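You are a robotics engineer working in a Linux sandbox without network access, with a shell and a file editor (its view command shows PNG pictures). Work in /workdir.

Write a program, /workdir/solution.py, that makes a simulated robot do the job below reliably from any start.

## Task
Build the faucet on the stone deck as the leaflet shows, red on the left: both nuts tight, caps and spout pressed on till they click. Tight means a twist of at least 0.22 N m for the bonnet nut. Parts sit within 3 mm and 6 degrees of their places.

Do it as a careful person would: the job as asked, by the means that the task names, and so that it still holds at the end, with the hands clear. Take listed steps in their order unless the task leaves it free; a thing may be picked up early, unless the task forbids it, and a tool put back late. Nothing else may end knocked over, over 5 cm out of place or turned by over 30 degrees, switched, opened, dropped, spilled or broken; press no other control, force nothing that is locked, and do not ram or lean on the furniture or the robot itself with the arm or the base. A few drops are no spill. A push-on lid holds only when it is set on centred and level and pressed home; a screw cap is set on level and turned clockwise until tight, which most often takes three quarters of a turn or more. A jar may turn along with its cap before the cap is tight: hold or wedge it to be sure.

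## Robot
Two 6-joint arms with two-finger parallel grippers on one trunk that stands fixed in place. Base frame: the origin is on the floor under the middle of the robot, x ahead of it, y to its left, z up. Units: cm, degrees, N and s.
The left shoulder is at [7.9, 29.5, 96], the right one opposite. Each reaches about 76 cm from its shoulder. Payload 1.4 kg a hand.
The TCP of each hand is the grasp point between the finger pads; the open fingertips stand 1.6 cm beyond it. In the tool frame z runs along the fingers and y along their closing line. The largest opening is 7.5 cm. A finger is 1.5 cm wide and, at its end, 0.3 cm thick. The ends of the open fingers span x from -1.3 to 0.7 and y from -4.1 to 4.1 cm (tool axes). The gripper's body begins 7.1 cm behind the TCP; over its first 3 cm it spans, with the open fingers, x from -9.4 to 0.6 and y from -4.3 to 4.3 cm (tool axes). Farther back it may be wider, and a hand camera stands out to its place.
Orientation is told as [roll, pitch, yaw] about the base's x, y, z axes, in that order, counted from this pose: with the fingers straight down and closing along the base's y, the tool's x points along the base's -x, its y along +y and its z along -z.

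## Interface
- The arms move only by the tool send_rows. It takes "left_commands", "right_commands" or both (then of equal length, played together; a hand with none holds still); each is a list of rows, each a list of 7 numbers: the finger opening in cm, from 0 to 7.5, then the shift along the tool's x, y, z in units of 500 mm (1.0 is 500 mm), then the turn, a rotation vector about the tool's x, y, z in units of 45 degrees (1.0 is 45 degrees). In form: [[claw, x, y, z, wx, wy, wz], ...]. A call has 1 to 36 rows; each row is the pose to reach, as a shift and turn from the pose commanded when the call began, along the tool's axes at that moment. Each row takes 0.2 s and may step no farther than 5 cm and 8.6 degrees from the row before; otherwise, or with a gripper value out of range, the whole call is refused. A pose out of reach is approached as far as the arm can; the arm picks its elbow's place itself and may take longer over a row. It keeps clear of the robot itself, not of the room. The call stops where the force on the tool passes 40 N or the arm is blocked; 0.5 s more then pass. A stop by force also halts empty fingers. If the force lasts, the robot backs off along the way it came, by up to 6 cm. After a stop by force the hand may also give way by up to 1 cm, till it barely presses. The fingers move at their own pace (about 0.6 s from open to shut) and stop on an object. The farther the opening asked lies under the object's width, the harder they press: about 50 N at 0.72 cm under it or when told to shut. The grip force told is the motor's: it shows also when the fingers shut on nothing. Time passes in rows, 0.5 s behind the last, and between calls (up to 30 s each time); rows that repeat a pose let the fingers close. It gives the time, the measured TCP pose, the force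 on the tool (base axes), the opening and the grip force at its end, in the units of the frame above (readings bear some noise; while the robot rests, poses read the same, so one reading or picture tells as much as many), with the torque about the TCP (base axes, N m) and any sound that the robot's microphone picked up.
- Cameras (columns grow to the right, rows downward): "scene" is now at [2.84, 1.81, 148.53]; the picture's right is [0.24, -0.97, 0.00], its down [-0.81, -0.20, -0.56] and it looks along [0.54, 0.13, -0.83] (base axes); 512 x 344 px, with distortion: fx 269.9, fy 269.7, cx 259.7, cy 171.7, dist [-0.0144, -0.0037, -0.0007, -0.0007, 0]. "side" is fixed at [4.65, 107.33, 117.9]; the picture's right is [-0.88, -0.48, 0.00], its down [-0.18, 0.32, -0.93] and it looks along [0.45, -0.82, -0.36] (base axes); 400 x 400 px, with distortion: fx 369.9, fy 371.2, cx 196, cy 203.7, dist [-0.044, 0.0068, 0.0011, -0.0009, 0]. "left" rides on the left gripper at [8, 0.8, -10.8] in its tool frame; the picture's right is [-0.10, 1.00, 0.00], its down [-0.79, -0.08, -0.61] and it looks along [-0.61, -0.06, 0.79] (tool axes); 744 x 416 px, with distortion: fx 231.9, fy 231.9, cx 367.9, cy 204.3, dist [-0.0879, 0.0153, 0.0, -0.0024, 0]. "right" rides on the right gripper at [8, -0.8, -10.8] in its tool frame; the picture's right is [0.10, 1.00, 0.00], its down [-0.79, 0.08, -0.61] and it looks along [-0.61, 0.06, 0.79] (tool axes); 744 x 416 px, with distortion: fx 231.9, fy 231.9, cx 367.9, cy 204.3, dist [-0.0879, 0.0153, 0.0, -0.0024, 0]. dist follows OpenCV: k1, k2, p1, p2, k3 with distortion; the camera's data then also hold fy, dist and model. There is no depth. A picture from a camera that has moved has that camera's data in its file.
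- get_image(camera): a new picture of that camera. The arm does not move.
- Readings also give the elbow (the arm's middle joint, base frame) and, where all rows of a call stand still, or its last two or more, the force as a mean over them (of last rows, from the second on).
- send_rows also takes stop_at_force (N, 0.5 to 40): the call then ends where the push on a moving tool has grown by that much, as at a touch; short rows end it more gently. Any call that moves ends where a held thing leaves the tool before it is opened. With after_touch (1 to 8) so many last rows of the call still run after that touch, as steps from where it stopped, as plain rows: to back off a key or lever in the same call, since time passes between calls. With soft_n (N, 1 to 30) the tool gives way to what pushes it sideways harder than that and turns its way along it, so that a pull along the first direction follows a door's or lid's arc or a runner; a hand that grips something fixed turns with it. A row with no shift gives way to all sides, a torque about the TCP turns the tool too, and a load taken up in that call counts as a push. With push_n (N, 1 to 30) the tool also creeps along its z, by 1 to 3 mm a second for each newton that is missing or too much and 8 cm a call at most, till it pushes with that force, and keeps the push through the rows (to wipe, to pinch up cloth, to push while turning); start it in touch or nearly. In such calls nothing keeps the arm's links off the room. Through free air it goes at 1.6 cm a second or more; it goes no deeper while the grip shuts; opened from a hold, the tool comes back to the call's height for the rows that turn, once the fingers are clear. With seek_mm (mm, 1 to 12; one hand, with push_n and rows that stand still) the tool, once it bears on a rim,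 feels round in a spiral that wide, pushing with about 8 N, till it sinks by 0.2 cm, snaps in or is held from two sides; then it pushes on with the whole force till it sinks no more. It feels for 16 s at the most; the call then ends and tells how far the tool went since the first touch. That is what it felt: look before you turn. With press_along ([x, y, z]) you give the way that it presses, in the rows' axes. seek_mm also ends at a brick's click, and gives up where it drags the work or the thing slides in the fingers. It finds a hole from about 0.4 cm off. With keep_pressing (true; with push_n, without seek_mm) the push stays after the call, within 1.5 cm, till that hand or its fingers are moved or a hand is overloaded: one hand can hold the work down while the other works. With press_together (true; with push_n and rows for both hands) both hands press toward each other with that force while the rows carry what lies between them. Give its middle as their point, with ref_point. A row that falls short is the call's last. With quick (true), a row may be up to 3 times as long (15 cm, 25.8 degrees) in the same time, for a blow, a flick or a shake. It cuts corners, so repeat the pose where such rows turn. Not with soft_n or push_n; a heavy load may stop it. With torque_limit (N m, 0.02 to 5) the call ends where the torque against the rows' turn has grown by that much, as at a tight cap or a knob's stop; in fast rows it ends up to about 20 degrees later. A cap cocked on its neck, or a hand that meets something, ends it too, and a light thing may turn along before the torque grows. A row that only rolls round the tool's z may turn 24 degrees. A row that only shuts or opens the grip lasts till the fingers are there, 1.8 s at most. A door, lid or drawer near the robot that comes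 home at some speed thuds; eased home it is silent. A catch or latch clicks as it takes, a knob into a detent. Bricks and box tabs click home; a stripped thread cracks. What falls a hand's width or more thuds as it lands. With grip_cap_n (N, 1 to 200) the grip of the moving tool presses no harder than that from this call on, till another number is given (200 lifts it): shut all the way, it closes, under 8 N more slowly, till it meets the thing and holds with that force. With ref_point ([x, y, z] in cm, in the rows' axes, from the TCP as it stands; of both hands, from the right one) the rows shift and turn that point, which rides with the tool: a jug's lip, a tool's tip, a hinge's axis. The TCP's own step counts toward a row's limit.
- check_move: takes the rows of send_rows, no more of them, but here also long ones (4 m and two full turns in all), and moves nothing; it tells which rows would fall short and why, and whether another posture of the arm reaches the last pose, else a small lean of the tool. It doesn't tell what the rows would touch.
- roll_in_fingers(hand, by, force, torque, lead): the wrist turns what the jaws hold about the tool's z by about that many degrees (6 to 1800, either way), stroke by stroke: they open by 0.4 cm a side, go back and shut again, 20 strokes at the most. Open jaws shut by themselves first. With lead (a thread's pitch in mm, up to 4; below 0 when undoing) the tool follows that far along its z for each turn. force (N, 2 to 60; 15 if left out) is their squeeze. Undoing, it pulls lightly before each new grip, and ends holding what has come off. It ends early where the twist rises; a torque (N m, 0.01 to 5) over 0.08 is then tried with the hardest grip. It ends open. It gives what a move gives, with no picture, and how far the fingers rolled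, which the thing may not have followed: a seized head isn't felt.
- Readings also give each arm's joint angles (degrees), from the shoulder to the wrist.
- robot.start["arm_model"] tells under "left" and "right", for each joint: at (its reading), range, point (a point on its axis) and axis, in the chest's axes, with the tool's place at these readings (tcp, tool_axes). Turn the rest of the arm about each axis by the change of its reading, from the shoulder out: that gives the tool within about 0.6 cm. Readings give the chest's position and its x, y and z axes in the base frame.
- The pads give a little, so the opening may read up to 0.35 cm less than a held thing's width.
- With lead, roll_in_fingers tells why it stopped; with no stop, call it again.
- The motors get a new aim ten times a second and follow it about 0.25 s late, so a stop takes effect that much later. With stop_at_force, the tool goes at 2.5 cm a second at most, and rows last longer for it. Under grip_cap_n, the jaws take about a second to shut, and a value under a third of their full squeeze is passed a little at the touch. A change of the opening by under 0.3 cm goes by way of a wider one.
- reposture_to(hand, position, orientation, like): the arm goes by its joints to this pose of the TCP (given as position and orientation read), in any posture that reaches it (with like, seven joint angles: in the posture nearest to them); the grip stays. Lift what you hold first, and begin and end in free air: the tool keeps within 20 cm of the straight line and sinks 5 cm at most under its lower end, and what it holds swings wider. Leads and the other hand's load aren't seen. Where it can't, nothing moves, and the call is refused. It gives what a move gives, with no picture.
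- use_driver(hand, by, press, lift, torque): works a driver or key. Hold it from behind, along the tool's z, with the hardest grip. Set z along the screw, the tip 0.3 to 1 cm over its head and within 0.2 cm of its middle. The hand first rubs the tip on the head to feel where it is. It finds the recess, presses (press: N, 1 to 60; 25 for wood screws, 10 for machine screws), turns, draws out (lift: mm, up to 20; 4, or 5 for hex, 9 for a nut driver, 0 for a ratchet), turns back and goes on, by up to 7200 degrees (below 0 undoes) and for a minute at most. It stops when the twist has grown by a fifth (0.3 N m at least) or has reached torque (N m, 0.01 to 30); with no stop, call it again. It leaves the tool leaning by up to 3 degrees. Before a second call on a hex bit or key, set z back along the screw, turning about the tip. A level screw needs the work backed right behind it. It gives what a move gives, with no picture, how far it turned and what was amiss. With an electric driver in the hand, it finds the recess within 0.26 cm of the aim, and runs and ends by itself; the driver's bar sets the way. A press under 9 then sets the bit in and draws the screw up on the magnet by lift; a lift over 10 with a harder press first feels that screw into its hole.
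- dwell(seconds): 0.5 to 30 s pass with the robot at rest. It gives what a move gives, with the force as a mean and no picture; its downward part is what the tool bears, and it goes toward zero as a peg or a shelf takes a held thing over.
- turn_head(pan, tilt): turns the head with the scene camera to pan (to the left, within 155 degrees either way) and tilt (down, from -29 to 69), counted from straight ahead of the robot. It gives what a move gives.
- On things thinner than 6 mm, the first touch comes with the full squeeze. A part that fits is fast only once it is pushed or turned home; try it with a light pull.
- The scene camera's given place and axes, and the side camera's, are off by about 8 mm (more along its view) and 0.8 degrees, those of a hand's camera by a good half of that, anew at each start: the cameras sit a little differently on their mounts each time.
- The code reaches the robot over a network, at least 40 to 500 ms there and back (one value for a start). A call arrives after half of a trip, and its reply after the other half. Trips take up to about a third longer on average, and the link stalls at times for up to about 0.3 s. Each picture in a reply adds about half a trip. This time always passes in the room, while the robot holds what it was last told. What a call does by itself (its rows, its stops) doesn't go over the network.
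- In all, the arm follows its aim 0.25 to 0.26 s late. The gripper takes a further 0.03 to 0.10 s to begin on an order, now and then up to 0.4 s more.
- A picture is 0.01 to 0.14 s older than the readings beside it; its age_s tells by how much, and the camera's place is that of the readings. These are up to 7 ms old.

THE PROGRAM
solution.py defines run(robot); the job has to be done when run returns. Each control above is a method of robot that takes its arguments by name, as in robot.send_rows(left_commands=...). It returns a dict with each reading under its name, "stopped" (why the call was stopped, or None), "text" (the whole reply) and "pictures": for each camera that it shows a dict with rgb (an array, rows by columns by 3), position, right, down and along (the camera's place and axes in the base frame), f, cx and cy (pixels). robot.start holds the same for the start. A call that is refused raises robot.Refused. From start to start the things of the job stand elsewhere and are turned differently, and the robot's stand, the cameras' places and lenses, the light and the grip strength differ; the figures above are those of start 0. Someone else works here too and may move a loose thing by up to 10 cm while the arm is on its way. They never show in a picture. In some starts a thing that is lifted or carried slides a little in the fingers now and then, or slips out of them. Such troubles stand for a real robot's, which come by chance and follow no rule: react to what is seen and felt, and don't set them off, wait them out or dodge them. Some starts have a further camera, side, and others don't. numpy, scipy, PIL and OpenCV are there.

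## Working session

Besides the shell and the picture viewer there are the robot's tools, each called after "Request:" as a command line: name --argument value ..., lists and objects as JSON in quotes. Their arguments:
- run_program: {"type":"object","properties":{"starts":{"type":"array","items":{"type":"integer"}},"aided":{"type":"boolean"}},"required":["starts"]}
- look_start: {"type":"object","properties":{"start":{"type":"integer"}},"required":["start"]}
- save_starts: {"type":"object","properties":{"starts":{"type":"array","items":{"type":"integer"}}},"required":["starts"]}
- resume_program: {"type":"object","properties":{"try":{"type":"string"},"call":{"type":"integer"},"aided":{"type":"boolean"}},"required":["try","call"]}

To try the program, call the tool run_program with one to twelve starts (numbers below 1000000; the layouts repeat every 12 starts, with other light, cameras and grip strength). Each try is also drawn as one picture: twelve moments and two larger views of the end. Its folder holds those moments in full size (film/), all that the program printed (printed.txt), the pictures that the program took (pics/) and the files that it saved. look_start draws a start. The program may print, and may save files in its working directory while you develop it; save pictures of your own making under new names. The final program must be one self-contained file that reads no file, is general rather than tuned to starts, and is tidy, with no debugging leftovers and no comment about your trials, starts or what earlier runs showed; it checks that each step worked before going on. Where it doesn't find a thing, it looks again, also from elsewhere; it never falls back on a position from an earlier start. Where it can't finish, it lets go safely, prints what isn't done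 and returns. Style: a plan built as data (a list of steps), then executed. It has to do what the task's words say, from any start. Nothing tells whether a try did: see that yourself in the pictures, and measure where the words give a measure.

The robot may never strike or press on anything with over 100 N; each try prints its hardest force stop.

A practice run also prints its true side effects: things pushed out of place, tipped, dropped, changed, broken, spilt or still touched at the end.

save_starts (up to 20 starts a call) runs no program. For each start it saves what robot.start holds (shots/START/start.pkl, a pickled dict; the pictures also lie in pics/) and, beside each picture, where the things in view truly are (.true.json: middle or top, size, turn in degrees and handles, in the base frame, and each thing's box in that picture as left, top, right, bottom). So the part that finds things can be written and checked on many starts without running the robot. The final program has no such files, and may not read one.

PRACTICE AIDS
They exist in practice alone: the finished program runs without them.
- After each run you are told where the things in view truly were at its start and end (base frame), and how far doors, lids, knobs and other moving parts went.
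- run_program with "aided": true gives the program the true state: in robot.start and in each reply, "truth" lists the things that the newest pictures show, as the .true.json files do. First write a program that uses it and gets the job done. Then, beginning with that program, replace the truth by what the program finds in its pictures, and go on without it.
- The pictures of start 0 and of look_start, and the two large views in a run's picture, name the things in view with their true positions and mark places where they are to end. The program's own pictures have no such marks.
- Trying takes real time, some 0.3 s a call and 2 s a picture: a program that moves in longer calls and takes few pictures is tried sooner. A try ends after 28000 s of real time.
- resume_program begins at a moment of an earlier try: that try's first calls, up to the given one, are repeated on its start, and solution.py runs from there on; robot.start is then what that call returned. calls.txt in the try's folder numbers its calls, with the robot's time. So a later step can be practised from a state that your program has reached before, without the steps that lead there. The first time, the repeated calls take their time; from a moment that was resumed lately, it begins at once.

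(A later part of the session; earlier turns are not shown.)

```bash
cd /workdir && awk '/STEP [0-9]+ fit gasket/,/STEP [0-9]+ press_home gasket/' runs/030_start57/trace.txt | grep -v crept | cut -c1-170; echo; awk '/STEP [0-9]+ fit white/,/STEP [0-9]+ fit spout/' runs/030_start59/trace.txt | grep -v crept | cut -c1-170 | tail -48;  grep "^STEP" runs/030_start59/trace.txt | awk '{d=$NF-p; p=$NF; if(d>20) print prev, d; prev=$0}'
```

```text
STEP 40 fit gasket shank call 502 t 1070.0 cpu 111
  approach gasket at [69.98 43.23 75.14] left lean 49 tip -0.45 off 9 spare 3.6
    look[506] t:T.80 eh:T.20/.84 g:T.37/.51 err [ 2.28  0.97 -0.16] tilt 21/0
fit gasket shank: the gasket has moved
  approach gasket at [69.81 41.42 75.09] left lean 49 tip -0.45 off -2 spare 4.4
    look[510] t:T.81 eh:T.86 g:T.53/.55 err [ 2.45  0.93 -0.17] tilt 21/0
    look[512] g:T.51/.57 err [ 2.32  0.87 -0.11] tilt 21/1
    shut gap 0.0 force 40.6
fit gasket shank: the fingers missed the gasket
  searched[519] gasket: truth [([65.2, 43.6, 75.4], 17)] (array([66.02, 40.71, 75.16]), '', 'err [-0.14  0.13  0.1 ] tilt 17/3')
  approach gasket at [66.02 40.71 75.16] left lean 45 tip -0.45 off 5 spare 8.1
    look[525] t:T.99 eh:T.87 g:T.74/.76 err [-0.15  0.16  0.11] tilt 17/5
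    look[527] g:T.67/.69 err [-0.14  0.15  0.1 ] tilt 17/6
    shut gap 5.2 force 52.7
    look[535] g:T.73/.82 err [0.09 0.15 0.19] tilt 17/16 deckpos [ 2.21 36.75] foot -3.0
  insert left lean 45 tip -0.45 off 11 spare 3.5
    look[539] d:T.84 g:T.75/.76 err [ 0.32 -0.06 -0.11] tilt 3/1 deckpos [-5.81  2.42] foot 9.3
fit gasket shank: the left arm would be stretched too far
  insert left lean 45 tip -0.45 off 11 spare 3.5
    look[542] d:T.84 g:T.79 err [ 0.36  0.02 -0.06] tilt 3/1 deckpos [-5.93  2.23] foot 9.3
fit gasket shank: the left arm would be stretched too far
  insert left lean 45 tip -0.45 off 11 spare 3.5
    look[545] d:T.84 g:T.78 err [ 0.29 -0.05 -0.05] tilt 2/1 deckpos [-5.72  2.31] foot 9.5
fit gasket shank: the left arm would be stretched too far
  set_down at [66.03 40.74 75.15] tilt 6 left lean 45 tip -0.45 off 5 spare 8.9
    look[549] g:T.60/.80 err [-0.08  0.15 -0.04] tilt 17/15 deckpos [ 2.12 36.86] foot -2.7
    press[551] 3  F [-3.4 -0.9  6.2] gap 5.2 foot [ 2.31 37.1  -5.21]
  searched[555] gasket: truth [([65.4, 43.7, 75.4], 16)] (array([65.89, 40.53, 75.29]), '', 'err [-0.45 -0.15  0.24] tilt 16/2')
  approach gasket at [65.89 40.53 75.29] left lean 49 tip -0.45 off 3 spare 9.1
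    look[561] t:T.93 eh:T.86 g:T.72/.86 err [-0.44  0.01  0.06] tilt 16/9
    look[563] g:T.91 err [-0.3   0.06  0.  ] tilt 16/12
    shut gap 5.2 force 53.0
    look[570] g:T.89 err [-0.16  0.08  0.23] tilt 17/14 deckpos [ 2.43 36.93] foot -2.7
  insert left lean 49 tip -0.45 off 11 spare 5.0
    look[574] d:T.75/.76 g:T.87 err [ 0.13  0.01 -0.05] tilt 2/0 deckpos [-2.26  0.6 ] foot 9.2
    look[576] d:T.76 g:T.87 err [ 0.14 -0.04 -0.01] tilt 2/0 deckpos [-1.3   0.11] foot 7.3
    look[580] d:T.75/.76 g:T.87 err [ 0.16 -0.03 -0.07] tilt 2/1 deckpos [-1.1 -0. ] foot 6.1
    press[582] 4  F [-10.    3.8   5.3] gap 5.2 foot [-0.7   0.09 -0.13]
    look[587] d:T.71/.69 g:T.87 err [ 0.02 -0.   -0.03] tilt 0/1 deckpos [-1.   -0.01] foot -0.0
STEP 41 press_home gasket shank call 587 t 1230.0 cpu 119

    look[674] d:T.39/.39 lr:T.32 wrc:T.46 err [ 0.07 -0.   -0.01] tilt 2/2 deckpos [ 3.41 -0.02] foot 10.5
    look[678] d:T.38/.38 lr:T.32 wrc:T.45 err [0.04 0.01 0.04] tilt 3/2 deckpos [3.9 0.1] foot 9.9
    press[680] 3  F [-5.9  1.7  4.2] gap 1.63 foot [4.33 0.01 8.41]
    align[681] 3 rise 0.00 [-0.52  0.05][-0. -1.  0.] -> [-0.4  0.1  0.1  0.   0.6  0.2] F [ 5.8 -1.9  4.1]
    align[682] 3 rise 0.00 [-0.41  0.06][1. 4. 0.] -> [-0.3  0.1  0.2  0.4  1.8 -0.2] F [-6.3  2.6  5.8]
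    align[683] 3 rise 0.00 [-0.34  0.13][ 3. -1. -0.] -> [-0.4  0.2  0.2  1.1  0.2 -0.7] F [ 5.  -1.1  6.2]
    align[684] 3 rise 0.00 [-0.35  0.22][-4.  1. -1.] -> [-0.2 -0.2  0.2 -1.5  0.9  0.1] F [ 6.8 -2.6  6. ]
    align[685] 3 rise 0.00 [-0.22 -0.25][ 0. -3.  0.] -> [-0.1  0.2  0.2  0.8 -0.2  0.5] F [ 5.8 -0.5  5.6]
    align[686] 8 rise 0.00 [-0.12  0.16][1. 2. 0.] -> [-0.3  0.2  0.5  0.5  1.7 -0. ] F [-6.8  2.2  6.9]
    align[687] 8 rise 0.00 [-0.27  0.16][ 1.  5. -0.] -> [-0.3 -0.1  0.6  0.1  1.2 -0.2] F [-5.8  2.4  8.9]
    align[688] 8 rise 0.00 [-0.32 -0.08][ 2. -1. -0.] -> [-0.2  0.2  0.5  0.6  0.2 -0.6] F [ 2.3 -0.4  9.2]
    align[689] 8 rise 0.00 [-0.21  0.21][-4.  1. -1.] -> [-0.2 -0.2  0.6 -0.7  0.9  0.4] F [ 3.3 -1.3 10.1]
    align[690] 8 rise 0.00 [-0.27 -0.18][ 1. -3.  0.] -> [-0.2  0.2  0.6  0.9 -0.5  0.1] F [ 4.4 -1.4  9.2]
    look[695] d:T.37/.38 lr:T.31 wrc:T.25 err [-0.09  0.02  0.08] tilt 7/1 deckpos [3.9 0.1] foot 8.3
STEP 47 press_home white rod cap guide call 695 t 1577.9 cpu 516
  approach white rod cap at [59.82 16.42 88.94] left lean 52 tip 0.75 off 3 spare 12.4
    look[697] ch:T.39/.40 bic:T.67 lr:T.37 wrc:T.25 err [-0.1   0.05  0.09] tilt 7/1 deckpos [3.9 0.1] foot 8.3
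    look[699] wrc:T.22 err [-0.1   0.05  0.09] tilt 7/0 deckpos [3.9 0.1] foot 8.3
    shut gap 1.63 force 59.9
    press[705] 3  F [-0.1 -0.3  6. ] gap 1.63 foot 
    align[706] 3 rise 0.00 [-0.25  0.16][0. 1. 0.] -> [-0.2  0.1  0.1  0.3  0.7  0.1] F [-0.1  0.3  6.1]
    align[707] 3 rise 0.00 [-0.2   0.14][1. 4. 0.] -> [-0.3  0.1  0.3  0.4  1.3  0.2] F [-11.7   4.    7.2]
    align[708] 3 rise 0.00 [-0.29  0.14][ 2. -1.  0.] -> [-0.1  0.2  0.1  0.6 -0.3 -0. ] F [ 6.4 -0.7  4.6]
    align[709] 3 rise 0.00 [-0.13  0.22][-4.  1.  0.] -> [-0.2 -0.1  0.1 -1.1  0.6  0.5] F [ 2.9 -2.5  5.2]
    align[710] 3 rise 0.00 [-0.19 -0.11][ 1. -3.  1.] -> [-0.1  0.1  0.1  0.8 -0.   0.4] F [ 3.1 -1.4  5.5]
    align[711] 8 rise 0.00 [-0.13  0.14][1. 2. 0.] -> [-0.3  0.1  0.3  0.5  1.3 -0.1] F [-9.4  2.9  9.7]
    align[712] 8 rise 0.00 [-0.24  0.11][ 1.  4. -0.] -> [-0.2  0.   0.3  0.3  1.  -0.2] F [-9.   3.   9.3]
    align[713] 8 rise 0.00 [-0.2   0.02][ 2. -1. -0.] -> [-0.2  0.1  0.3  0.1 -0.1 -0.4] F [-1.6  0.4  7.9]
    align[714] 8 rise 0.00 [-0.16  0.13][-5.  1. -0.] -> [-0.2 -0.1  0.3 -0.9  0.5  0.1] F [ 0.9 -1.5 10.3]
    align[715] 8 rise 0.00 [-0.22 -0.14][ 1. -3.  0.] -> [-0.1  0.2  0.3  1.1 -0.1  0.1] F [ 1.1  0.8 10.8]
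    look[720] lr:T.33 wrc:T.28 err [0.02 0.08 0.14] tilt 0/1 deckpos [ 3.81 -0.  ] foot 8.4
press_home white rod cap guide: the white rod cap does not go home
  approach white rod cap at [59.82 16.39 89.  ] left lean 52 tip 0.75 off -2 spare 12.1
    look[722] ch:T.37/.37 bic:T.65 lr:T.42 wrc:T.25 err [-0.01  0.06  0.08] tilt 0/1 deckpos [ 3.81 -0.  ] foot 8.4
    look[724] wrc:T.26 err [-0.02  0.06  0.07] tilt 0/1 deckpos [ 3.81 -0.  ] foot 8.4
    shut gap 1.63 force 59.8
    press[730] 3  F [-3.6  1.3  5.2] gap 1.63 foot 
    align[731] 3 rise 0.00 [-0.53  0.12][0. 2. 0.] -> [-0.5  0.1  0.1  0.3  1.1  0. ] F [-4.6  1.2  4.9]
    align[732] 3 rise 0.00 [-0.45  0.07][1. 4. 0.] -> [-0.4  0.1  0.3  0.4  1.6 -0. ] F [-7.8  2.2  5.9]
    align[733] 3 rise 0.00 [-0.44  0.11][ 2. -1. -0.] -> [-0.3  0.2  0.2  0.6  0.2 -0.4] F [ 4.9 -1.6  6.1]
    align[734] 3 rise 0.00 [-0.25  0.23][-4.  2. -0.] -> [-0.3 -0.2  0.2 -1.1  0.9 -0.1] F [ 5.9 -1.9  5. ]
    align[735] 3 rise 0.00 [-0.33 -0.19][ 1. -3. -0.] -> [-0.1  0.2  0.2  1.1 -0.5  0.5] F [ 5.1 -0.2  5.7]
    align[736] 8 rise 0.00 [-0.1   0.24][2. 1. 0.] -> [-0.2  0.2  0.4  0.7  1.5 -0.1] F [-5.7  2.3  7.4]
    align[737] 8 rise 0.00 [-0.22  0.23][ 2.  4. -0.] -> [-0.2 -0.1  0.4 -0.   1.5 -0.1] F [-5.   1.9  8.5]
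    [738] heard: snap
    align[738] 8 rise 0.00 [-0.18 -0.1 ][ 2. -1. -0.] -> [-0.1  0.1  0.4  0.7 -0.5  0. ] F [4.4 0.1 9.9]
    look[743] d:T.35/.37 lr:T.37 wrc:T.24 err [-0.23  0.17  0.22] tilt 2/1 deckpos [ 4.02 -0.19] foot 8.4
STEP 48 fit spout shank call 743 t 1655.0 cpu 520
STEP 0 find_all call 0 t 0 cpu 1 445
```

```bash
cd /workdir; wc -l src/*.py; cat src/90_worker.py
```

```text
   118 src/10_geometry.py
   157 src/20_shapes.py
   162 src/30_things.py
   210 src/40_vision.py
   145 src/50_kinematics.py
    77 src/60_belief.py
   138 src/70_arm.py
   307 src/80_scene.py
   343 src/85_planning.py
   279 src/90_worker.py
   353 src/92_fitter.py
    59 src/99_plan.py
  2348 total


# ----------------------------------------------------------------------------------------------
# The worker: moving about, looking, taking things and letting them go.
# ----------------------------------------------------------------------------------------------

PARKED = {side: polar(side, -50 * MIRROR[side], 28, 101, 12) for side in SIDES}
# For each round of looking about: the head's turn, and each hand's lookouts as bearing, radius and lean.
ROUNDS = ((0, {"left": ((25, 36, 10), (-5, 44, 15), (-30, 36, 5)), "right": ((-15, 36, 10), (15, 44, 15), (40, 40, 5))}),
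          (20, {"left": ((20, 52, 25), (0, 55, 30), (-18, 52, 25)), "right": ((-10, 50, 25), (15, 55, 30), (35, 55, 30))}),
          (-25, {"left": ((55, 34, 0), (5, 28, 0), (-45, 32, 0)), "right": ((-35, 32, 0), (0, 28, 0), (45, 30, 0))}))
SHOVED = spread((0.7, 0.7, 0.05), (1, 1, 8))


class Worker:
    def __init__(self, robot):
        self.robot, self.scene = robot, Scene()
        self.arms = {side: Arm(robot, self.scene.belief, side) for side in SIDES}
        self.out = set(SIDES)  # the arms that are not parked
        self.holds = {}  # how each arm has its fingers round a thing
        self.origins = {}  # where each thing was last picked up, and how it then sat in the hand
        self.unseen = set()  # the things that were not where the last picture should have shown them
        self.head = robot.start["head pan, tilt"]

    def held(self, arm):
        return next((thing for thing in self.scene.parts if thing.holder is arm), None)

    def checked(self, arm, stopped):
        """Make sure that a move went through, and that what the hand held is still in it."""
        thing = self.held(arm)
        if thing and arm.gap < 0.15 + (self.holds[arm].grip.width - 0.6) * bool(stopped):
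            self.scene.forget(thing)
            raise Mishap(f"the {thing.kind.name} slipped out of the fingers")
        if stopped:
            raise Mishap(stopped)

    def move(self, arm, goal, pace=2.5):
        self.checked(arm, arm.glide(goal, pace))

    def body(self, arm):
        """Balls that fill the hand and what it holds."""
        thing = self.held(arm)
        if not thing:
            return hand_balls(arm.side, round(arm.gap, 1), arm.claw)
        skin = apply(self.scene.belief.poses[thing], thing.shape.skin)
        return np.vstack([np.c_[skin, np.full(len(skin), 0.1)], hand_balls(arm.side, round(arm.gap, 1))])

    def obstacles(self, arm):
        return self.scene.solids([self.held(arm)]) + self.arms[OTHER[arm.side]].shape()

    def travel(self, arm, goal):
        arm.find_aim()
        stops = plan_way(self.obstacles(arm), arm.side, arm.hand().pose, goal, self.body(arm))
        if stops is None:
            raise Mishap(f"the {arm.side} hand has no clear way")
        for stop in stops:
            self.move(arm, stop, 3.5 if self.held(arm) else 4.5)

    def creep(self, arm, miss, way, backs):
        """Close in on a goal, coming against this way. miss tells the shift that is still to go."""
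        for back in backs:
            self.checked(arm, arm.nudge(miss() + back * way, rows=2))
        for share in (0.9, 0.7, 0.5, 0.5):
            if norm(cross(miss(), way)) > 0.1:
                self.checked(arm, arm.nudge(share * (miss() + backs[-1] * way), rows=2))

    def park(self, *sides):
        for side in SIDES:
            if side in sides and side in self.out:
                self.travel(self.arms[side], PARKED[side])
                self.out.remove(side)

    def employ(self, side):
        """That arm, with the other out of its way."""
        self.park(OTHER[side])
        self.out.add(side)
        return self.arms[side]

    def upset(self, thing):
        """How the thing may have shifted unseen."""
        if isinstance(thing.holder, Arm):
            held = self.scene.belief.poses[thing]
            about_pads = carry(frame(PAD - held[:3, 3]))
            return about_pads @ spread((0.4, 0.02, 0.4), (0.3, 8, 0.3)) @ about_pads.T + spread((0, 0, 0.3), 0, held[:3, :3])
        if thing is self.scene.deck:
            return spread((0.5, 0.5, 0.01), (0.05, 0.05, 1.5))
        if thing.fitted:
            return spread(0, (2, 2, 12)) if thing.kind.period else None
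        return SHOVED

    def study(self, shot, things):
        """Only a near shot tells whether a thing has shifted, and none from the hand that holds a slender one."""
        for thing in self.scene.known(things):
            telling = norm(self.scene.foot(thing) - shot.view.eye) < 35 and not (thing.kind.slender and thing.holder is shot.arm)
            seen = self.scene.observe(shot, thing, self.upset(thing) if telling else None)
            if seen is not None:
                (self.unseen.discard if seen else self.unseen.add)(thing)

    def look(self, arm, *things):
        """Take a picture from the hand, and mend from it what is believed of these things."""
        shot = Shot(arm.look(), arm, arm.q, arm.gap)
        self.study(shot, things)
        return shot

    def look_out(self, arm, bearing, radius, lean, height=98):
        arm.claw, obstacles = FULLY_OPEN, self.scene.solids()
        lookouts = [within_reach(arm.side, polar(arm.side, bearing, radius, height + rise, lean)) for rise in (0, 3, 6, 9)]
        room = clearances(obstacles, arm.side, lookouts, self.body(arm))[0].min(1)
        self.travel(arm, lookouts[np.minimum(room, 3).argmax()])
        shot = self.look(arm)
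        self.scene.calibrate(shot)
        return shot

    def look_round(self, point):
        """Two shots of the surroundings of a point."""
        side = min(SIDES, key=lambda side: norm(point - SHOULDER[side]) - 8 * (side in self.out))
        arm, radius = self.employ(side), np.clip(norm((point - SHOULDER[side])[:2]) - 8, 28, 55)
        shots = [self.look_out(arm, heading(outward(side, point)) + aside, radius, max(0, 1.5 * (radius - 36)), 94)
                 for aside in (-8, 8)]
        for shot in shots:
            self.study(shot, [self.scene.deck, *self.scene.trays])
        return shots

    def look_from_head(self, pan):
        self.park(*SIDES)
        self.robot.turn_head(pan=self.head[0] + pan, tilt=self.head[1])
        shot = Shot(View(self.robot.get_image(camera="scene")["pictures"]["scene"]))
        belief, pose = self.scene.belief, shot.view.pose
        belief.assign("head", belief.fixed(pose), spread((0.7, 0.7, 1.2), 0.7, pose[:3, :3]))
        return shot

    def survey(self, things):
        """Look over the whole bench, from ever new places, till these things are found.
        As one part may have been taken for another, each further round judges the untouched ones anew."""
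        scene, earlier = self.scene, []
        for pan, lookouts in ROUNDS:
            fresh = [self.look_out(self.employ(side), *lookout) for side in SIDES for lookout in lookouts[side]]
            shots = [self.look_from_head(pan), *fresh, *earlier]
            for shot, thing in itertools.product(shots, scene.known([scene.deck, *scene.trays])):
                scene.observe(shot, thing)
            for thing in scene.known(scene.parts + scene.rings) if earlier else ():
                if thing.on_stand:
                    del scene.belief.poses[thing]
            if scene.find([scene.deck], shots):
                scene.find(scene.trays, shots)
                scene.find(scene.parts + scene.rings, shots)
            if scene.known(things) == things:
                return
            earlier = fresh
        raise Mishap("cannot find the " + ", ".join(thing.kind.name for thing in things if not scene.known([thing])))

    def confirm(self, arm, thing, *others):
        """Look whether the thing is still where the hand is heading."""
        before = self.scene.foot(thing)
        self.unseen.discard(thing)
        self.look(arm, *others, thing)
        if thing in self.unseen and not thing.fitted:
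            self.scene.give_up(thing)
            raise Mishap(f"the {thing.kind.name} is not where it was")
        if norm(self.scene.foot(thing) - before) > 1.5:
            raise Mishap(f"the {thing.kind.name} has moved")

    def neighbours(self, thing):
        scene = self.scene
        return [other for other in scene.known()
                if other is not thing and (other.kind.large or norm(scene.foot(other) - scene.foot(thing)) < 14)]

    def approach(self, thing, hold):
        """Bring the open hand round the thing."""
        def goal(back=0.0):
            return hold.hand(scene.pose(thing), back)

        scene, arm = self.scene, self.employ(hold.side)
        arm.claw = hold.grip.opening
        self.travel(arm, within_reach(arm.side, goal(hold.clear(thing, scene.pose(thing)) + 2.5), 1.5))
        self.holds[arm] = hold
        self.confirm(arm, thing, *self.neighbours(thing))
        self.move(arm, goal(2.0))
        self.confirm(arm, thing)
        self.creep(arm, lambda: (goal() - arm.hand().pose)[:3, 3], hold.way(goal()), (1.2, 0.6, 0.25, 0.0))
        tips = apply(goal(), FINGER_END)
        if tips[2] < scene.floor(tips) + 0.2:
            arm.press(2, 4)
        return arm

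    def shut(self, arm, thing):
        arm.grip(0.0)
        width = self.holds[arm].grip.width
        if not max(width - 0.55, 0.6 * width) < arm.gap < width + 0.3:
            if thing in self.unseen or not thing.fitted:
                self.scene.give_up(thing)
            raise Mishap(f"the fingers missed the {thing.kind.name}")

    def pick_up(self, thing, hold):
        scene, arm = self.scene, self.approach(thing, hold)
        self.shut(arm, thing)
        origin, lift = scene.pose(thing), 4 + thing.kind.sunk * thing.on_stand
        if thing.on_stand and thing.kind.has_stand:
            scene.empty_stands[thing] = origin
        thing.on_stand = False
        scene.pinch(thing, arm, apply(hold.hand(np.eye(4)), PAD))
        self.origins[thing] = origin, scene.belief.poses[thing]
        if arm.glide(within_reach(arm.side, shifted(arm.hand().pose, Z * lift), 1.0), 2.0):
            scene.forget(thing)
            raise Mishap(f"the {thing.kind.name} does not come up with the hand")
        self.checked(arm, None)
        self.look(arm, thing)

    def withdraw(self, arm, thing):
        """Ease off, as fingers that open under a load spring; then open them and draw them clear of the thing."""
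        arm.find_aim()
        hold, hand = self.holds.pop(arm), arm.hand().pose
        arm.grip(hold.grip.opening)
        for back in (2.0, hold.clear(thing, self.scene.pose(thing)) + 1.0):
            self.move(arm, within_reach(arm.side, shifted(hand, hold.way(hand) * back), 1.0))

    def hand_for(self, arm, hold, target):
        """The hand's pose that brings what it holds to the target, spun about the target's axis as the hold has it."""
        thing = self.held(arm)
        hand = inverse(self.scene.belief.poses[thing])
        spin = wrap(heading(hold.hand(np.eye(4))[:3, 1]) - heading(hand[:3, 1]))
        if thing.kind.period and abs(wrap(spin, thing.kind.period)) < 6:
            spin -= wrap(spin, thing.kind.period)
        self.holds[arm] = replace(self.holds[arm], head_on=hold.head_on)
        return target @ upright(0, spin) @ hand

    def set_down(self, arm, hold, pose, rest):
        """Let go of the held thing in this pose. It is taken to come to rest that way up."""
        thing, scene = self.held(arm), self.scene
        self.travel(arm, within_reach(arm.side, self.hand_for(arm, hold, shifted(pose, Z * 3.5)), 1.5))
        self.look(arm, scene.deck, thing)
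        self.move(arm, self.hand_for(arm, hold, shifted(pose, Z * 0.6)), 1.5)
        arm.press(3, 6)
        thing.rest = rest
        scene.settle(thing, scene.pose(thing))
        self.withdraw(arm, thing)

    def put_back(self, arm):
        """Let go of the held thing with the hand as it was when it took it. The thing has to be found again."""
        thing = self.held(arm)
        origin, self.scene.belief.poses[thing] = self.origins[thing]
        self.set_down(arm, self.holds[arm], origin, thing.rest)
        self.scene.forget(thing)

    def drag(self, thing, hook, slide):
        """Slide a hollow thing along with the fingertips in its top."""
        def goal(over=0.0):
            return hook.hand(scene.foot(thing) + Z * (thing.kind.height + over))

        scene, arm = self.scene, self.employ(hook.side)
        arm.claw = 0.0
        self.travel(arm, within_reach(arm.side, goal(5), 1.5))
        self.confirm(arm, thing, *self.neighbours(thing))
        self.move(arm, within_reach(arm.side, goal(2), 0.9), 1.0)
        self.confirm(arm, thing)
        self.creep(arm, lambda: (goal() - arm.hand().pose)[:3, 3], Z, (1.2, 0.7, 0.35))
        arm.press(2, 5)
        before = arm.hand().pose
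        arm.nudge(slide - Z * 0.3, rows=min(36, math.ceil(norm(slide) / 0.3)))
        scene.settle(thing, shifted(scene.pose(thing), (arm.hand().pose - before)[:3, 3]))
        scene.forget(thing)
        arm.find_aim()
        self.move(arm, within_reach(arm.side, shifted(arm.hand().pose, Z * 3), 1.0), 1.0)

    def recover(self):
        """After a mishap: lift what is still held, and draw empty hands clear."""
        for arm, hold in list(self.holds.items()):
            arm.find_aim()
            hand = arm.hand().pose
            if not self.held(arm):
                arm.grip(self.holds.pop(arm).grip.opening)
            arm.glide(within_reach(arm.side, shifted(hand, (Z if self.held(arm) else hold.way(hand)) * 6), 1.5), 2.0)

    def stand_clear(self):
        """Put back what is still held, and park the arms."""
        for arm in self.arms.values():
            if self.held(arm):
                self.put_back(arm)
        self.park(*SIDES)
```

```bash
cd /workdir; cat src/92_fitter.py src/99_plan.py
```

```text
# ----------------------------------------------------------------------------------------------
# The fitter: the steps that the plan is made of.
# ----------------------------------------------------------------------------------------------

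@dataclass(frozen=True)
class Seat:
    """How a part goes onto its post. Heights are those of its foot over the slab."""
    height: float
    entry: float  # here it is level with the top of what it goes onto
    mouth: float  # here the close fit begins
    safe: float  # from here down it may be let go
    force: float
    click_forces: tuple = ()  # if it has to click: what to go on with after the first force
    wobble: float = 1.0  # how many degrees it may lean there
    play: float = 1.2  # a foot that is farther than this from the post's axis has gone down beside it
    short: float = 0.0  # a push makes the wrist give way and the foot slide outward, so it is aimed this much short


CARTRIDGE_SEAT, CAP_SEAT = Seat(0.0, 2.1, 2.1, 1.0, 9, wobble=0.35), Seat(7.0, 7.72, 7.72, 7.37, 5, (6, 12))
SEATS = {RED_CARTRIDGE: CARTRIDGE_SEAT, BLUE_CARTRIDGE: CARTRIDGE_SEAT, NUT: Seat(1.6, 7.72, 4.8, 4.45, 6),
         TALL_BASE: Seat(0.0, 7.72, 3.6, 3.25, 7), HANDLE: Seat(4.8, 7.72, 7.72, 6.2, 8),
         RED_CAP: CAP_SEAT, BLUE_CAP: CAP_SEAT, GASKET: Seat(0.0, 5.8, 5.8, 1.5, 4), LOW_BASE: Seat(0.5, 5.8, 5.8, 3.5, 6),
         ROD: Seat(0.0, 3.1, 3.1, 1.6, 4, wobble=0.35, play=0.7, short=0.25), ROD_CAP: Seat(8.4, 9.4, 9.4, 8.9, 3, (3, 8)),
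         SPOUT: Seat(2.7, 5.8, 5.8, 4.6, 8, (8, 14), wobble=3.0, short=0.1)}
CORES = RED_CARTRIDGE, BLUE_CARTRIDGE, ROD  # the parts that others are threaded onto
TIGHT, TIGHT_HEIGHT = 0.5, 1.2  # N m as read, with the wrist's friction in it; where a nut then sits
SQUARE = 3.0  # degrees
ROCKING = (0, 0), (3, 0), (1, 2.5), (1, -2.5), (-2, 0)  # degrees ahead and aside
SINKING = 0.022  # cm that the hand's reading sinks for each N that it presses
MOST_CARRIES, MOST_SLIDES = 7, 3


class Fitter(Worker):
    def __init__(self, robot):
        super().__init__(robot)
        self.parts = {}  # by kind and post
        self.leg = None
        self.tries = 0  # at getting the held part to where it is to go

    def part(self, kind, post):
        """The part that goes there. Of two alike, each goes to the post on its side."""
        if (kind, post) not in self.parts:
            deck = self.scene.pose(self.scene.deck)
            free = [thing for thing in self.scene.parts if thing.kind is kind and thing not in self.parts.values()]
            self.parts[kind, post] = max(self.scene.known(free), default=free[0],
                                         key=lambda thing: POSTS[post][1] * deck[:3, 1] @ self.scene.foot(thing))
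        return self.parts[kind, post]

    def stack(self, post):
        """The parts that are on the post."""
        return [thing for (_, its_post), thing in self.parts.items() if its_post == post and thing.fitted]

    def bearer(self, kind, post):
        """What such a part is fitted to: the cartridge or rod in the post, or else the deck."""
        return next((thing for thing in self.stack(post) if thing.kind in CORES and kind not in CORES), self.scene.deck)

    def on_axis(self, kind, post, height):
        """The pose of such a part at this height on the post, leaning as its bearer does."""
        deck, bearer = self.scene.pose(self.scene.deck), self.bearer(kind, post)
        if bearer is self.scene.deck:
            return deck @ on_post(post, height)
        core = self.scene.belief.poses[bearer]
        return deck @ frame(apply(core, Z * height), turn_onto(Z, core[:3, 2]))

    def on_deck(self, thing):
        """The height of the thing's foot over the slab, and how far it is turned from its proper way."""
        pose = inverse(self.scene.pose(self.scene.deck)) @ self.scene.pose(thing)
        return pose[2, 3] - SLAB_TOP, wrap(heading(pose[:3, 0]), thing.kind.period) if thing.kind.period else 0.0

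    def clicked(self, post):
        """Whether the last sound that was heard while a hand was at this post was that of clicking on."""
        back = inverse(self.scene.pose(self.scene.deck))
        sounds = sorted((sound for arm in self.arms.values() for sound in arm.sounds), key=lambda sound: sound[0])
        words = [word for _, place, word in sounds if post == min(POSTS, key=lambda at: norm(apply(back, place)[:2] - POSTS[at]))]
        return words[-1:] == ["snap"]

    def mount(self, thing, post, height, yaw, seated=None):
        """The part is on its post: at this height, or down on its seat."""
        scene, seat = self.scene, SEATS[thing.kind]
        seated = seated or seat.height
        drop, bearer = max(height - seated, 0) / 2, self.bearer(thing.kind, post)
        pose = inverse(scene.pose(bearer)) @ self.on_axis(thing.kind, post, seated + drop) @ upright(0, yaw)
        thing.holder, thing.rest, thing.on_stand = bearer, UPRIGHT, False
        scene.belief.assign(thing, scene.belief.fixed(pose), spread((0.04, 0.04, 0.12 + drop), (seat.wobble, seat.wobble, 4)))

    def leave(self, arm, thing, post, height, yaw):
        """Let go of a part on its post, and look how it sits."""
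        self.mount(thing, post, height, yaw)
        self.withdraw(arm, thing)
        self.look(arm, self.scene.deck, *self.stack(post))
        if self.on_deck(thing)[0] < SEATS[thing.kind].height - 0.7:
            self.scene.forget(thing)
            raise Mishap(f"the {thing.kind.name} is not to be seen on its post")

    def find_all(self):
        self.survey([self.scene.deck, *self.scene.parts])

    def search(self, thing, post):
        """Find a part whose place is unknown: first on its post or its stand, and round where it was last seen."""
        def may_be(pose):
            return norm((near - pose[:3, 3])[:2]) < 4 and not scene.distrust(kind, pose)

        def borne_out():
            if all(scene.match(shot, thing, scene.estimate(thing))[0].score > kind.faint for shot in shots):
                self.study(shots[0], [thing])
                self.unseen.add(thing)
                return True
            scene.forget(thing)

        scene, kind = self.scene, thing.kind
        if thing in scene.last_seen:
            near = scene.last_seen[thing]
            shots = self.look_round(near)
            for yaw in np.arange(0, kind.period or 1, 15) if may_be(self.on_axis(kind, post, SEATS[kind].height)) else ():
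                self.mount(thing, post, SEATS[kind].height + 1, yaw)
                if borne_out():
                    return
            if thing in scene.empty_stands and may_be(scene.empty_stands[thing]):
                thing.rest = frame(Z * kind.raised)
                scene.settle(thing, scene.empty_stands[thing])
                if borne_out():
                    thing.on_stand = True
                    del scene.empty_stands[thing]
                    return
            if scene.find([thing], shots, (near[:2] - 18, near[:2] + 18)):
                return
        self.survey([thing])

    def next_leg(self, thing, post):
        """The part's next carry, if there is one. One that cannot be gripped where it stands is first slid nearer."""
        scene, kind, seat = self.scene, thing.kind, SEATS[thing.kind]
        for _ in range(MOST_SLIDES + 1):
            lowest = seat.height + kind.raised
            goal = self.on_axis(kind, post, lowest), seat.entry + 1 - lowest
            leg = plan_leg(scene, thing, scene.pose(thing), *goal)
            drag = not leg and kind.hollow and not thing.fallen and plan_drag(scene, thing, *goal)
            if not drag:
                return leg
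            self.drag(thing, *drag)
            self.search(thing, post)
        return None

    def draw_near(self, kind, post):
        """While the deck is bare, slide the part nearer if it would be out of reach when its turn comes."""
        thing = self.part(kind, post)
        if not self.scene.known([thing]):
            self.search(thing, post)
        if kind.hollow:
            self.next_leg(thing, post)
        self.scene.foreseen[thing] = self.on_axis(kind, post, SEATS[kind].height)

    def fit(self, kind, post):
        scene, thing = self.scene, self.part(kind, post)
        scene.foreseen.clear()
        for _ in range(MOST_CARRIES):
            if not scene.known([thing]):
                self.search(thing, post)
            if thing.fitted:
                return
            if not thing.holder:
                self.leg = self.next_leg(thing, post)
                if not self.leg:
                    (scene.give_up if thing.fallen else scene.forget)(thing)
                    raise Mishap(f"the {kind.name} is out of reach")
                self.pick_up(thing, self.leg.take)
                self.tries = 0
            self.tries += 1
            if self.tries > 3 and not kind.slender:
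                self.put_back(thing.holder)
            elif self.leg.stop:
                self.set_down(thing.holder, self.leg.put, self.leg.stop.put.pose, self.leg.stop.rest)
                if self.leg.stop.put.pose[2, 2] < 0.99:
                    scene.forget(thing)
            else:
                (self.slip_on if kind is SPOUT else self.insert)(thing.holder, self.leg.put, post)
        raise Mishap(f"the {kind.name} does not get to its place")

    def aim(self, arm, post, height):
        """The pose that the held part is steered to at this height over its post."""
        kind = self.held(arm).kind
        pose = self.on_axis(kind, post, height)
        return shifted(pose, -SEATS[kind].short * outward(arm.side, pose[:3, 3]))

    def beside(self, arm, post):
        """Whether the held part has gone down beside its post. A hand that presses is not where it is read: a look tells."""
        def off(deck):
            return norm((inverse(deck) @ scene.pose(thing))[:2, 3] - POSTS[post]) > SEATS[thing.kind].play

        scene, thing = self.scene, self.held(arm)
        if not off(scene.pose(scene.deck)):
            return False
        match, _ = scene.match(self.look(arm), scene.deck, scene.estimate(scene.deck), spread(0.5, 1.5))
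        return match.score < 0.8 * DECK.faint or off(match.pose)

    def watch(self, arm, hold, post):
        """Bring the other hand to where it sees the held part's foot from the side. Gives that arm."""
        scene, thing, watcher = self.scene, self.held(arm), self.arms[OTHER[arm.side]]
        self.out.add(watcher.side)
        watcher.claw = FULLY_OPEN
        sights = apply(self.aim(arm, post, SEATS[thing.kind].entry), np.outer((0.7, 0.2, min(hold.grip.tip + 0.5, 9)), Z))
        shunned = joined([(thing.shape.moved(scene.pose(thing)) + arm.shape()).moved(frame(Z * -drop)) for drop in (0, 5, 10)])
        for lookout in plan_watch(scene.solids([thing]) + arm.shape(), shunned, watcher.side, sights):
            self.travel(watcher, lookout)
            self.look(watcher, scene.deck, *self.stack(post), thing)
        return watcher

    def insert(self, arm, hold, post):
        def hand(height):
            return self.hand_for(arm, hold, self.aim(arm, post, height))

        def miss(height):
            return lambda: self.aim(arm, post, height)[:3, 3] - scene.foot(thing)

        def stuck():
            return self.on_deck(thing)[0] + SINKING * seat.force > seat.safe and not self.clicked(post)

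        scene, thing = self.scene, self.held(arm)
        seat, watched = SEATS[thing.kind], (scene.deck, *self.stack(post), thing)
        self.travel(arm, within_reach(arm.side, hand(seat.entry + 3.5), 1.5))
        self.look(arm, *watched)
        doubtful = thing in self.unseen
        if thing.kind.slender and (doubtful or self.tries > 1):
            self.watch(arm, hold, post)
        self.move(arm, hand(seat.entry + 1.4), 1.0)
        self.look(arm, *watched)
        if doubtful and thing in self.unseen and not thing.kind.slender:
            self.put_back(arm)
            raise Mishap(f"the {thing.kind.name} has shifted in the fingers")
        self.creep(arm, miss(seat.entry), Z, (0.9, 0.6, 0.35))
        self.look(arm, *watched)
        self.creep(arm, miss(seat.mouth), Z, np.arange(0.2, seat.entry - seat.mouth + 0.21, 0.7)[::-1])
        arm.press(seat.force, 6 + round((seat.mouth - seat.height) * 3.5))
        if stuck():
            arm.press(max(seat.force, 8), 5, seek_mm=4)
        height, yaw = self.on_deck(thing)
        amiss = not self.clicked(post) and (stuck() or height < seat.height - 0.75 or self.beside(arm, post))
        self.checked(arm, amiss and f"the {thing.kind.name} does not go on")
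        self.click(arm, seat, post, hand(seat.height))
        self.leave(arm, thing, post, height + SINKING * seat.force, yaw)

    def slip_on(self, arm, hold, post):
        """For a tall part that a push would cock: the other hand watches its foot, it is lowered only while it is on
        its aim, and once it is well on the post it is left to slide down."""
        def hand(height):
            return self.hand_for(arm, hold, self.aim(arm, post, height))

        def lower(by):
            self.checked(arm, arm.align(within_reach(arm.side, hand(self.on_deck(thing)[0]), 0.7), scene.foot(thing), -by))

        scene, thing = self.scene, self.held(arm)
        seat, watched = SEATS[thing.kind], (scene.deck, *self.stack(post), thing)
        self.travel(arm, within_reach(arm.side, hand(seat.entry + 4), 1.5))
        self.look(arm, *watched)
        for over in (2.6, 2.0):
            lower(max(self.on_deck(thing)[0] - seat.entry - over, 0))
        watcher = self.watch(arm, hold, post)
        to_go, waits = self.on_deck(thing)[0] - seat.safe + 2.2, 0
        while to_go > 0:
            height = self.on_deck(thing)[0]
            astray = norm(self.aim(arm, post, height)[:3, 3] - scene.foot(thing))
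            if height < seat.entry - 0.5 and astray > 0.8:
                break
            if height < seat.safe:
                return self.leave(arm, thing, post, *self.on_deck(thing))
            waits = (waits + 1) % 4 if astray > 0.16 and abs(height - seat.entry + 0.1) < 0.9 else 0
            lower(0.4 * (not waits))
            to_go -= 0.4 * (not waits)
            self.look(watcher, *watched)
        raise Mishap(f"the {thing.kind.name} does not go on")

    def click(self, arm, seat, post, proper):
        """Press till it clicks. That takes the part in line with its post, but the joints give way under the load:
        so the hand is brought back to its proper pose, and rocked about it."""
        pivot = self.scene.pose(self.scene.deck) @ on_post(post, seat.height)
        for force, (ahead, aside) in itertools.product(seat.click_forces, ROCKING):
            if not self.clicked(post):
                rocked = swung(proper, turn(turn(Z * hand_yaw(proper)) @ (aside, ahead, 0)), pivot[:3, 3])
                arm.align(rocked, pivot[:3, 3], 0.0, 5, **arm.downward(force))

    def regrip(self, thing, angle=0.0):
        """Bring a hand round a part on its post. Gives the arm, and how much of this turn it can make."""
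        hold, stroke = plan_stroke(self.scene, thing, angle)
        if not hold:
            raise Mishap(f"the {thing.kind.name} is out of reach")
        return self.approach(thing, hold), stroke

    def press_home(self, kind, post):
        """Unless a part has clicked, or is seen to be down on its seat, press it again."""
        def home(play):
            return self.clicked(post) if seat.click_forces else self.on_deck(thing)[0] < seat.height + play

        self.fit(kind, post)
        seat, thing = SEATS[kind], self.part(kind, post)
        if home(0.25) and (seat.click_forces or thing not in self.unseen):
            return
        arm, _ = self.regrip(thing)
        self.shut(arm, thing)
        proper = arm.hand().pose
        arm.press(seat.force if seat.click_forces else 14, 8)
        self.click(arm, seat, post, proper)
        self.leave(arm, thing, post, *self.on_deck(thing))
        if not home(0.4):
            raise Mishap(f"the {kind.name} does not go home")

    def swing(self, arm, pose, angle, **options):
        """Turn the hand round the axis of this pose, till it is that far from where its hold has it."""
        hold = self.holds[arm]
        now = wrap(hand_yaw(arm.hand().pose) - hand_yaw(hold.hand(pose)))
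        angles = np.linspace(now, angle, math.ceil(abs(angle - now) / 8) + 2)[1:]
        return arm.follow([arm.joints_for(hold.hand(pose @ upright(0, a))) for a in angles], **options)

    def tighten(self, kind, post):
        def twist():
            return (arm.torque + cross(arm.hand().pose[:3, 3] - pose[:3, 3], arm.force) / 100)[2]

        self.fit(kind, post)
        nut = self.part(kind, post)
        (arm, stroke), pose = self.regrip(nut, -360), self.scene.pose(nut)
        for _ in range(round(1800 / -stroke)):
            self.shut(arm, nut)
            stopped = self.swing(arm, pose, stroke, torque_limit=0.15)
            for _ in range(5 * bool(stopped)):
                if twist() < TIGHT:
                    arm.nudge(0 * Z, -4 * Z, pose[:3, 3], rest=2)
            if twist() >= TIGHT:
                self.mount(nut, post, TIGHT_HEIGHT, 0.0, TIGHT_HEIGHT)
                return self.withdraw(arm, nut)
            arm.grip(self.holds[arm].grip.opening)
            arm.find_aim()
            pose = shifted(pose, Z * stroke / 3600)
            self.checked(arm, self.swing(arm, pose, 0.0))
        raise Mishap("the nut does not get tight")

    def square(self, kind, post):
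        """Turn a part on its post till it points the proper way. One that clicks is lifted, lest it lock on the way."""
        self.fit(kind, post)
        thing, lift = self.part(kind, post), Z * 1.3 * bool(SEATS[kind].click_forces)
        for _ in range(5):
            if abs(self.on_deck(thing)[1]) < SQUARE + 1.5 * (kind is SPOUT and self.clicked(post)):
                return
            arm, stroke = self.regrip(thing, -self.on_deck(thing)[1])
            self.shut(arm, thing)
            (height, yaw), before = self.on_deck(thing), hand_yaw(arm.hand().pose)
            arm.nudge(lift, rows=3)
            self.swing(arm, shifted(self.scene.pose(thing), lift), stroke, torque_limit=0.5)
            self.leave(arm, thing, post, height, yaw + hand_yaw(arm.hand().pose) - before)
        raise Mishap(f"the {kind.name} does not turn into line")

    def inspect(self):
        for shot in self.look_round(self.scene.foot(self.scene.deck)):
            self.study(shot, self.parts.values())


# ----------------------------------------------------------------------------------------------
# The plan, in the leaflet's order. A step that finds its work done only checks it.
# ----------------------------------------------------------------------------------------------

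def steps(actions, *parts):
    return [(action, kind, post) for kind, post in parts for action in actions.split()]


def pair(hot, cold=None):
    return (hot, "hot"), (cold or hot, "cold")


ASSEMBLY = [
    *steps("fit press_home", *pair(RED_CARTRIDGE, BLUE_CARTRIDGE)),
    *steps("fit press_home tighten", *pair(NUT)),
    *steps("fit press_home", *pair(TALL_BASE)),
    *steps("fit press_home square", *pair(HANDLE)),
    *steps("fit press_home", *pair(RED_CAP, BLUE_CAP)),
    *steps("fit press_home", (GASKET, "shank"), (LOW_BASE, "shank"), (ROD, "guide"), (ROD_CAP, "guide")),
    *steps("fit square press_home", (SPOUT, "shank")),
]
PLAN = [
    ("find_all",),
    *steps("draw_near", *(part for action, *part in ASSEMBLY if action == "fit")),
    *ASSEMBLY,
    ("inspect",),
    *steps("square", *pair(HANDLE), (SPOUT, "shank")),
    *steps("press_home", *pair(RED_CAP, BLUE_CAP), (ROD_CAP, "guide"), (SPOUT, "shank")),
]
TRIES = 8


def describe(step):
    return " ".join(getattr(word, "name", word) for word in step)


def carry_out(fitter, step):
    """Tells whether the step was done."""
    for attempt in range(TRIES):
        try:
            if attempt:
                fitter.recover()
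            getattr(fitter, step[0])(*step[1:])
            return True
        except (Mishap, fitter.robot.Refused) as mishap:
            print(f"{describe(step)}: {mishap}")
    return False


def run(robot):
    fitter = Fitter(robot)
    left = list(itertools.dropwhile(lambda step: carry_out(fitter, step), PLAN))
    if left:
        with contextlib.suppress(Mishap, robot.Refused):
            fitter.recover()
    carry_out(fitter, ("stand_clear",))
    print("Not done: " + "; ".join(map(describe, left)) if left else "The faucet is built.")
```

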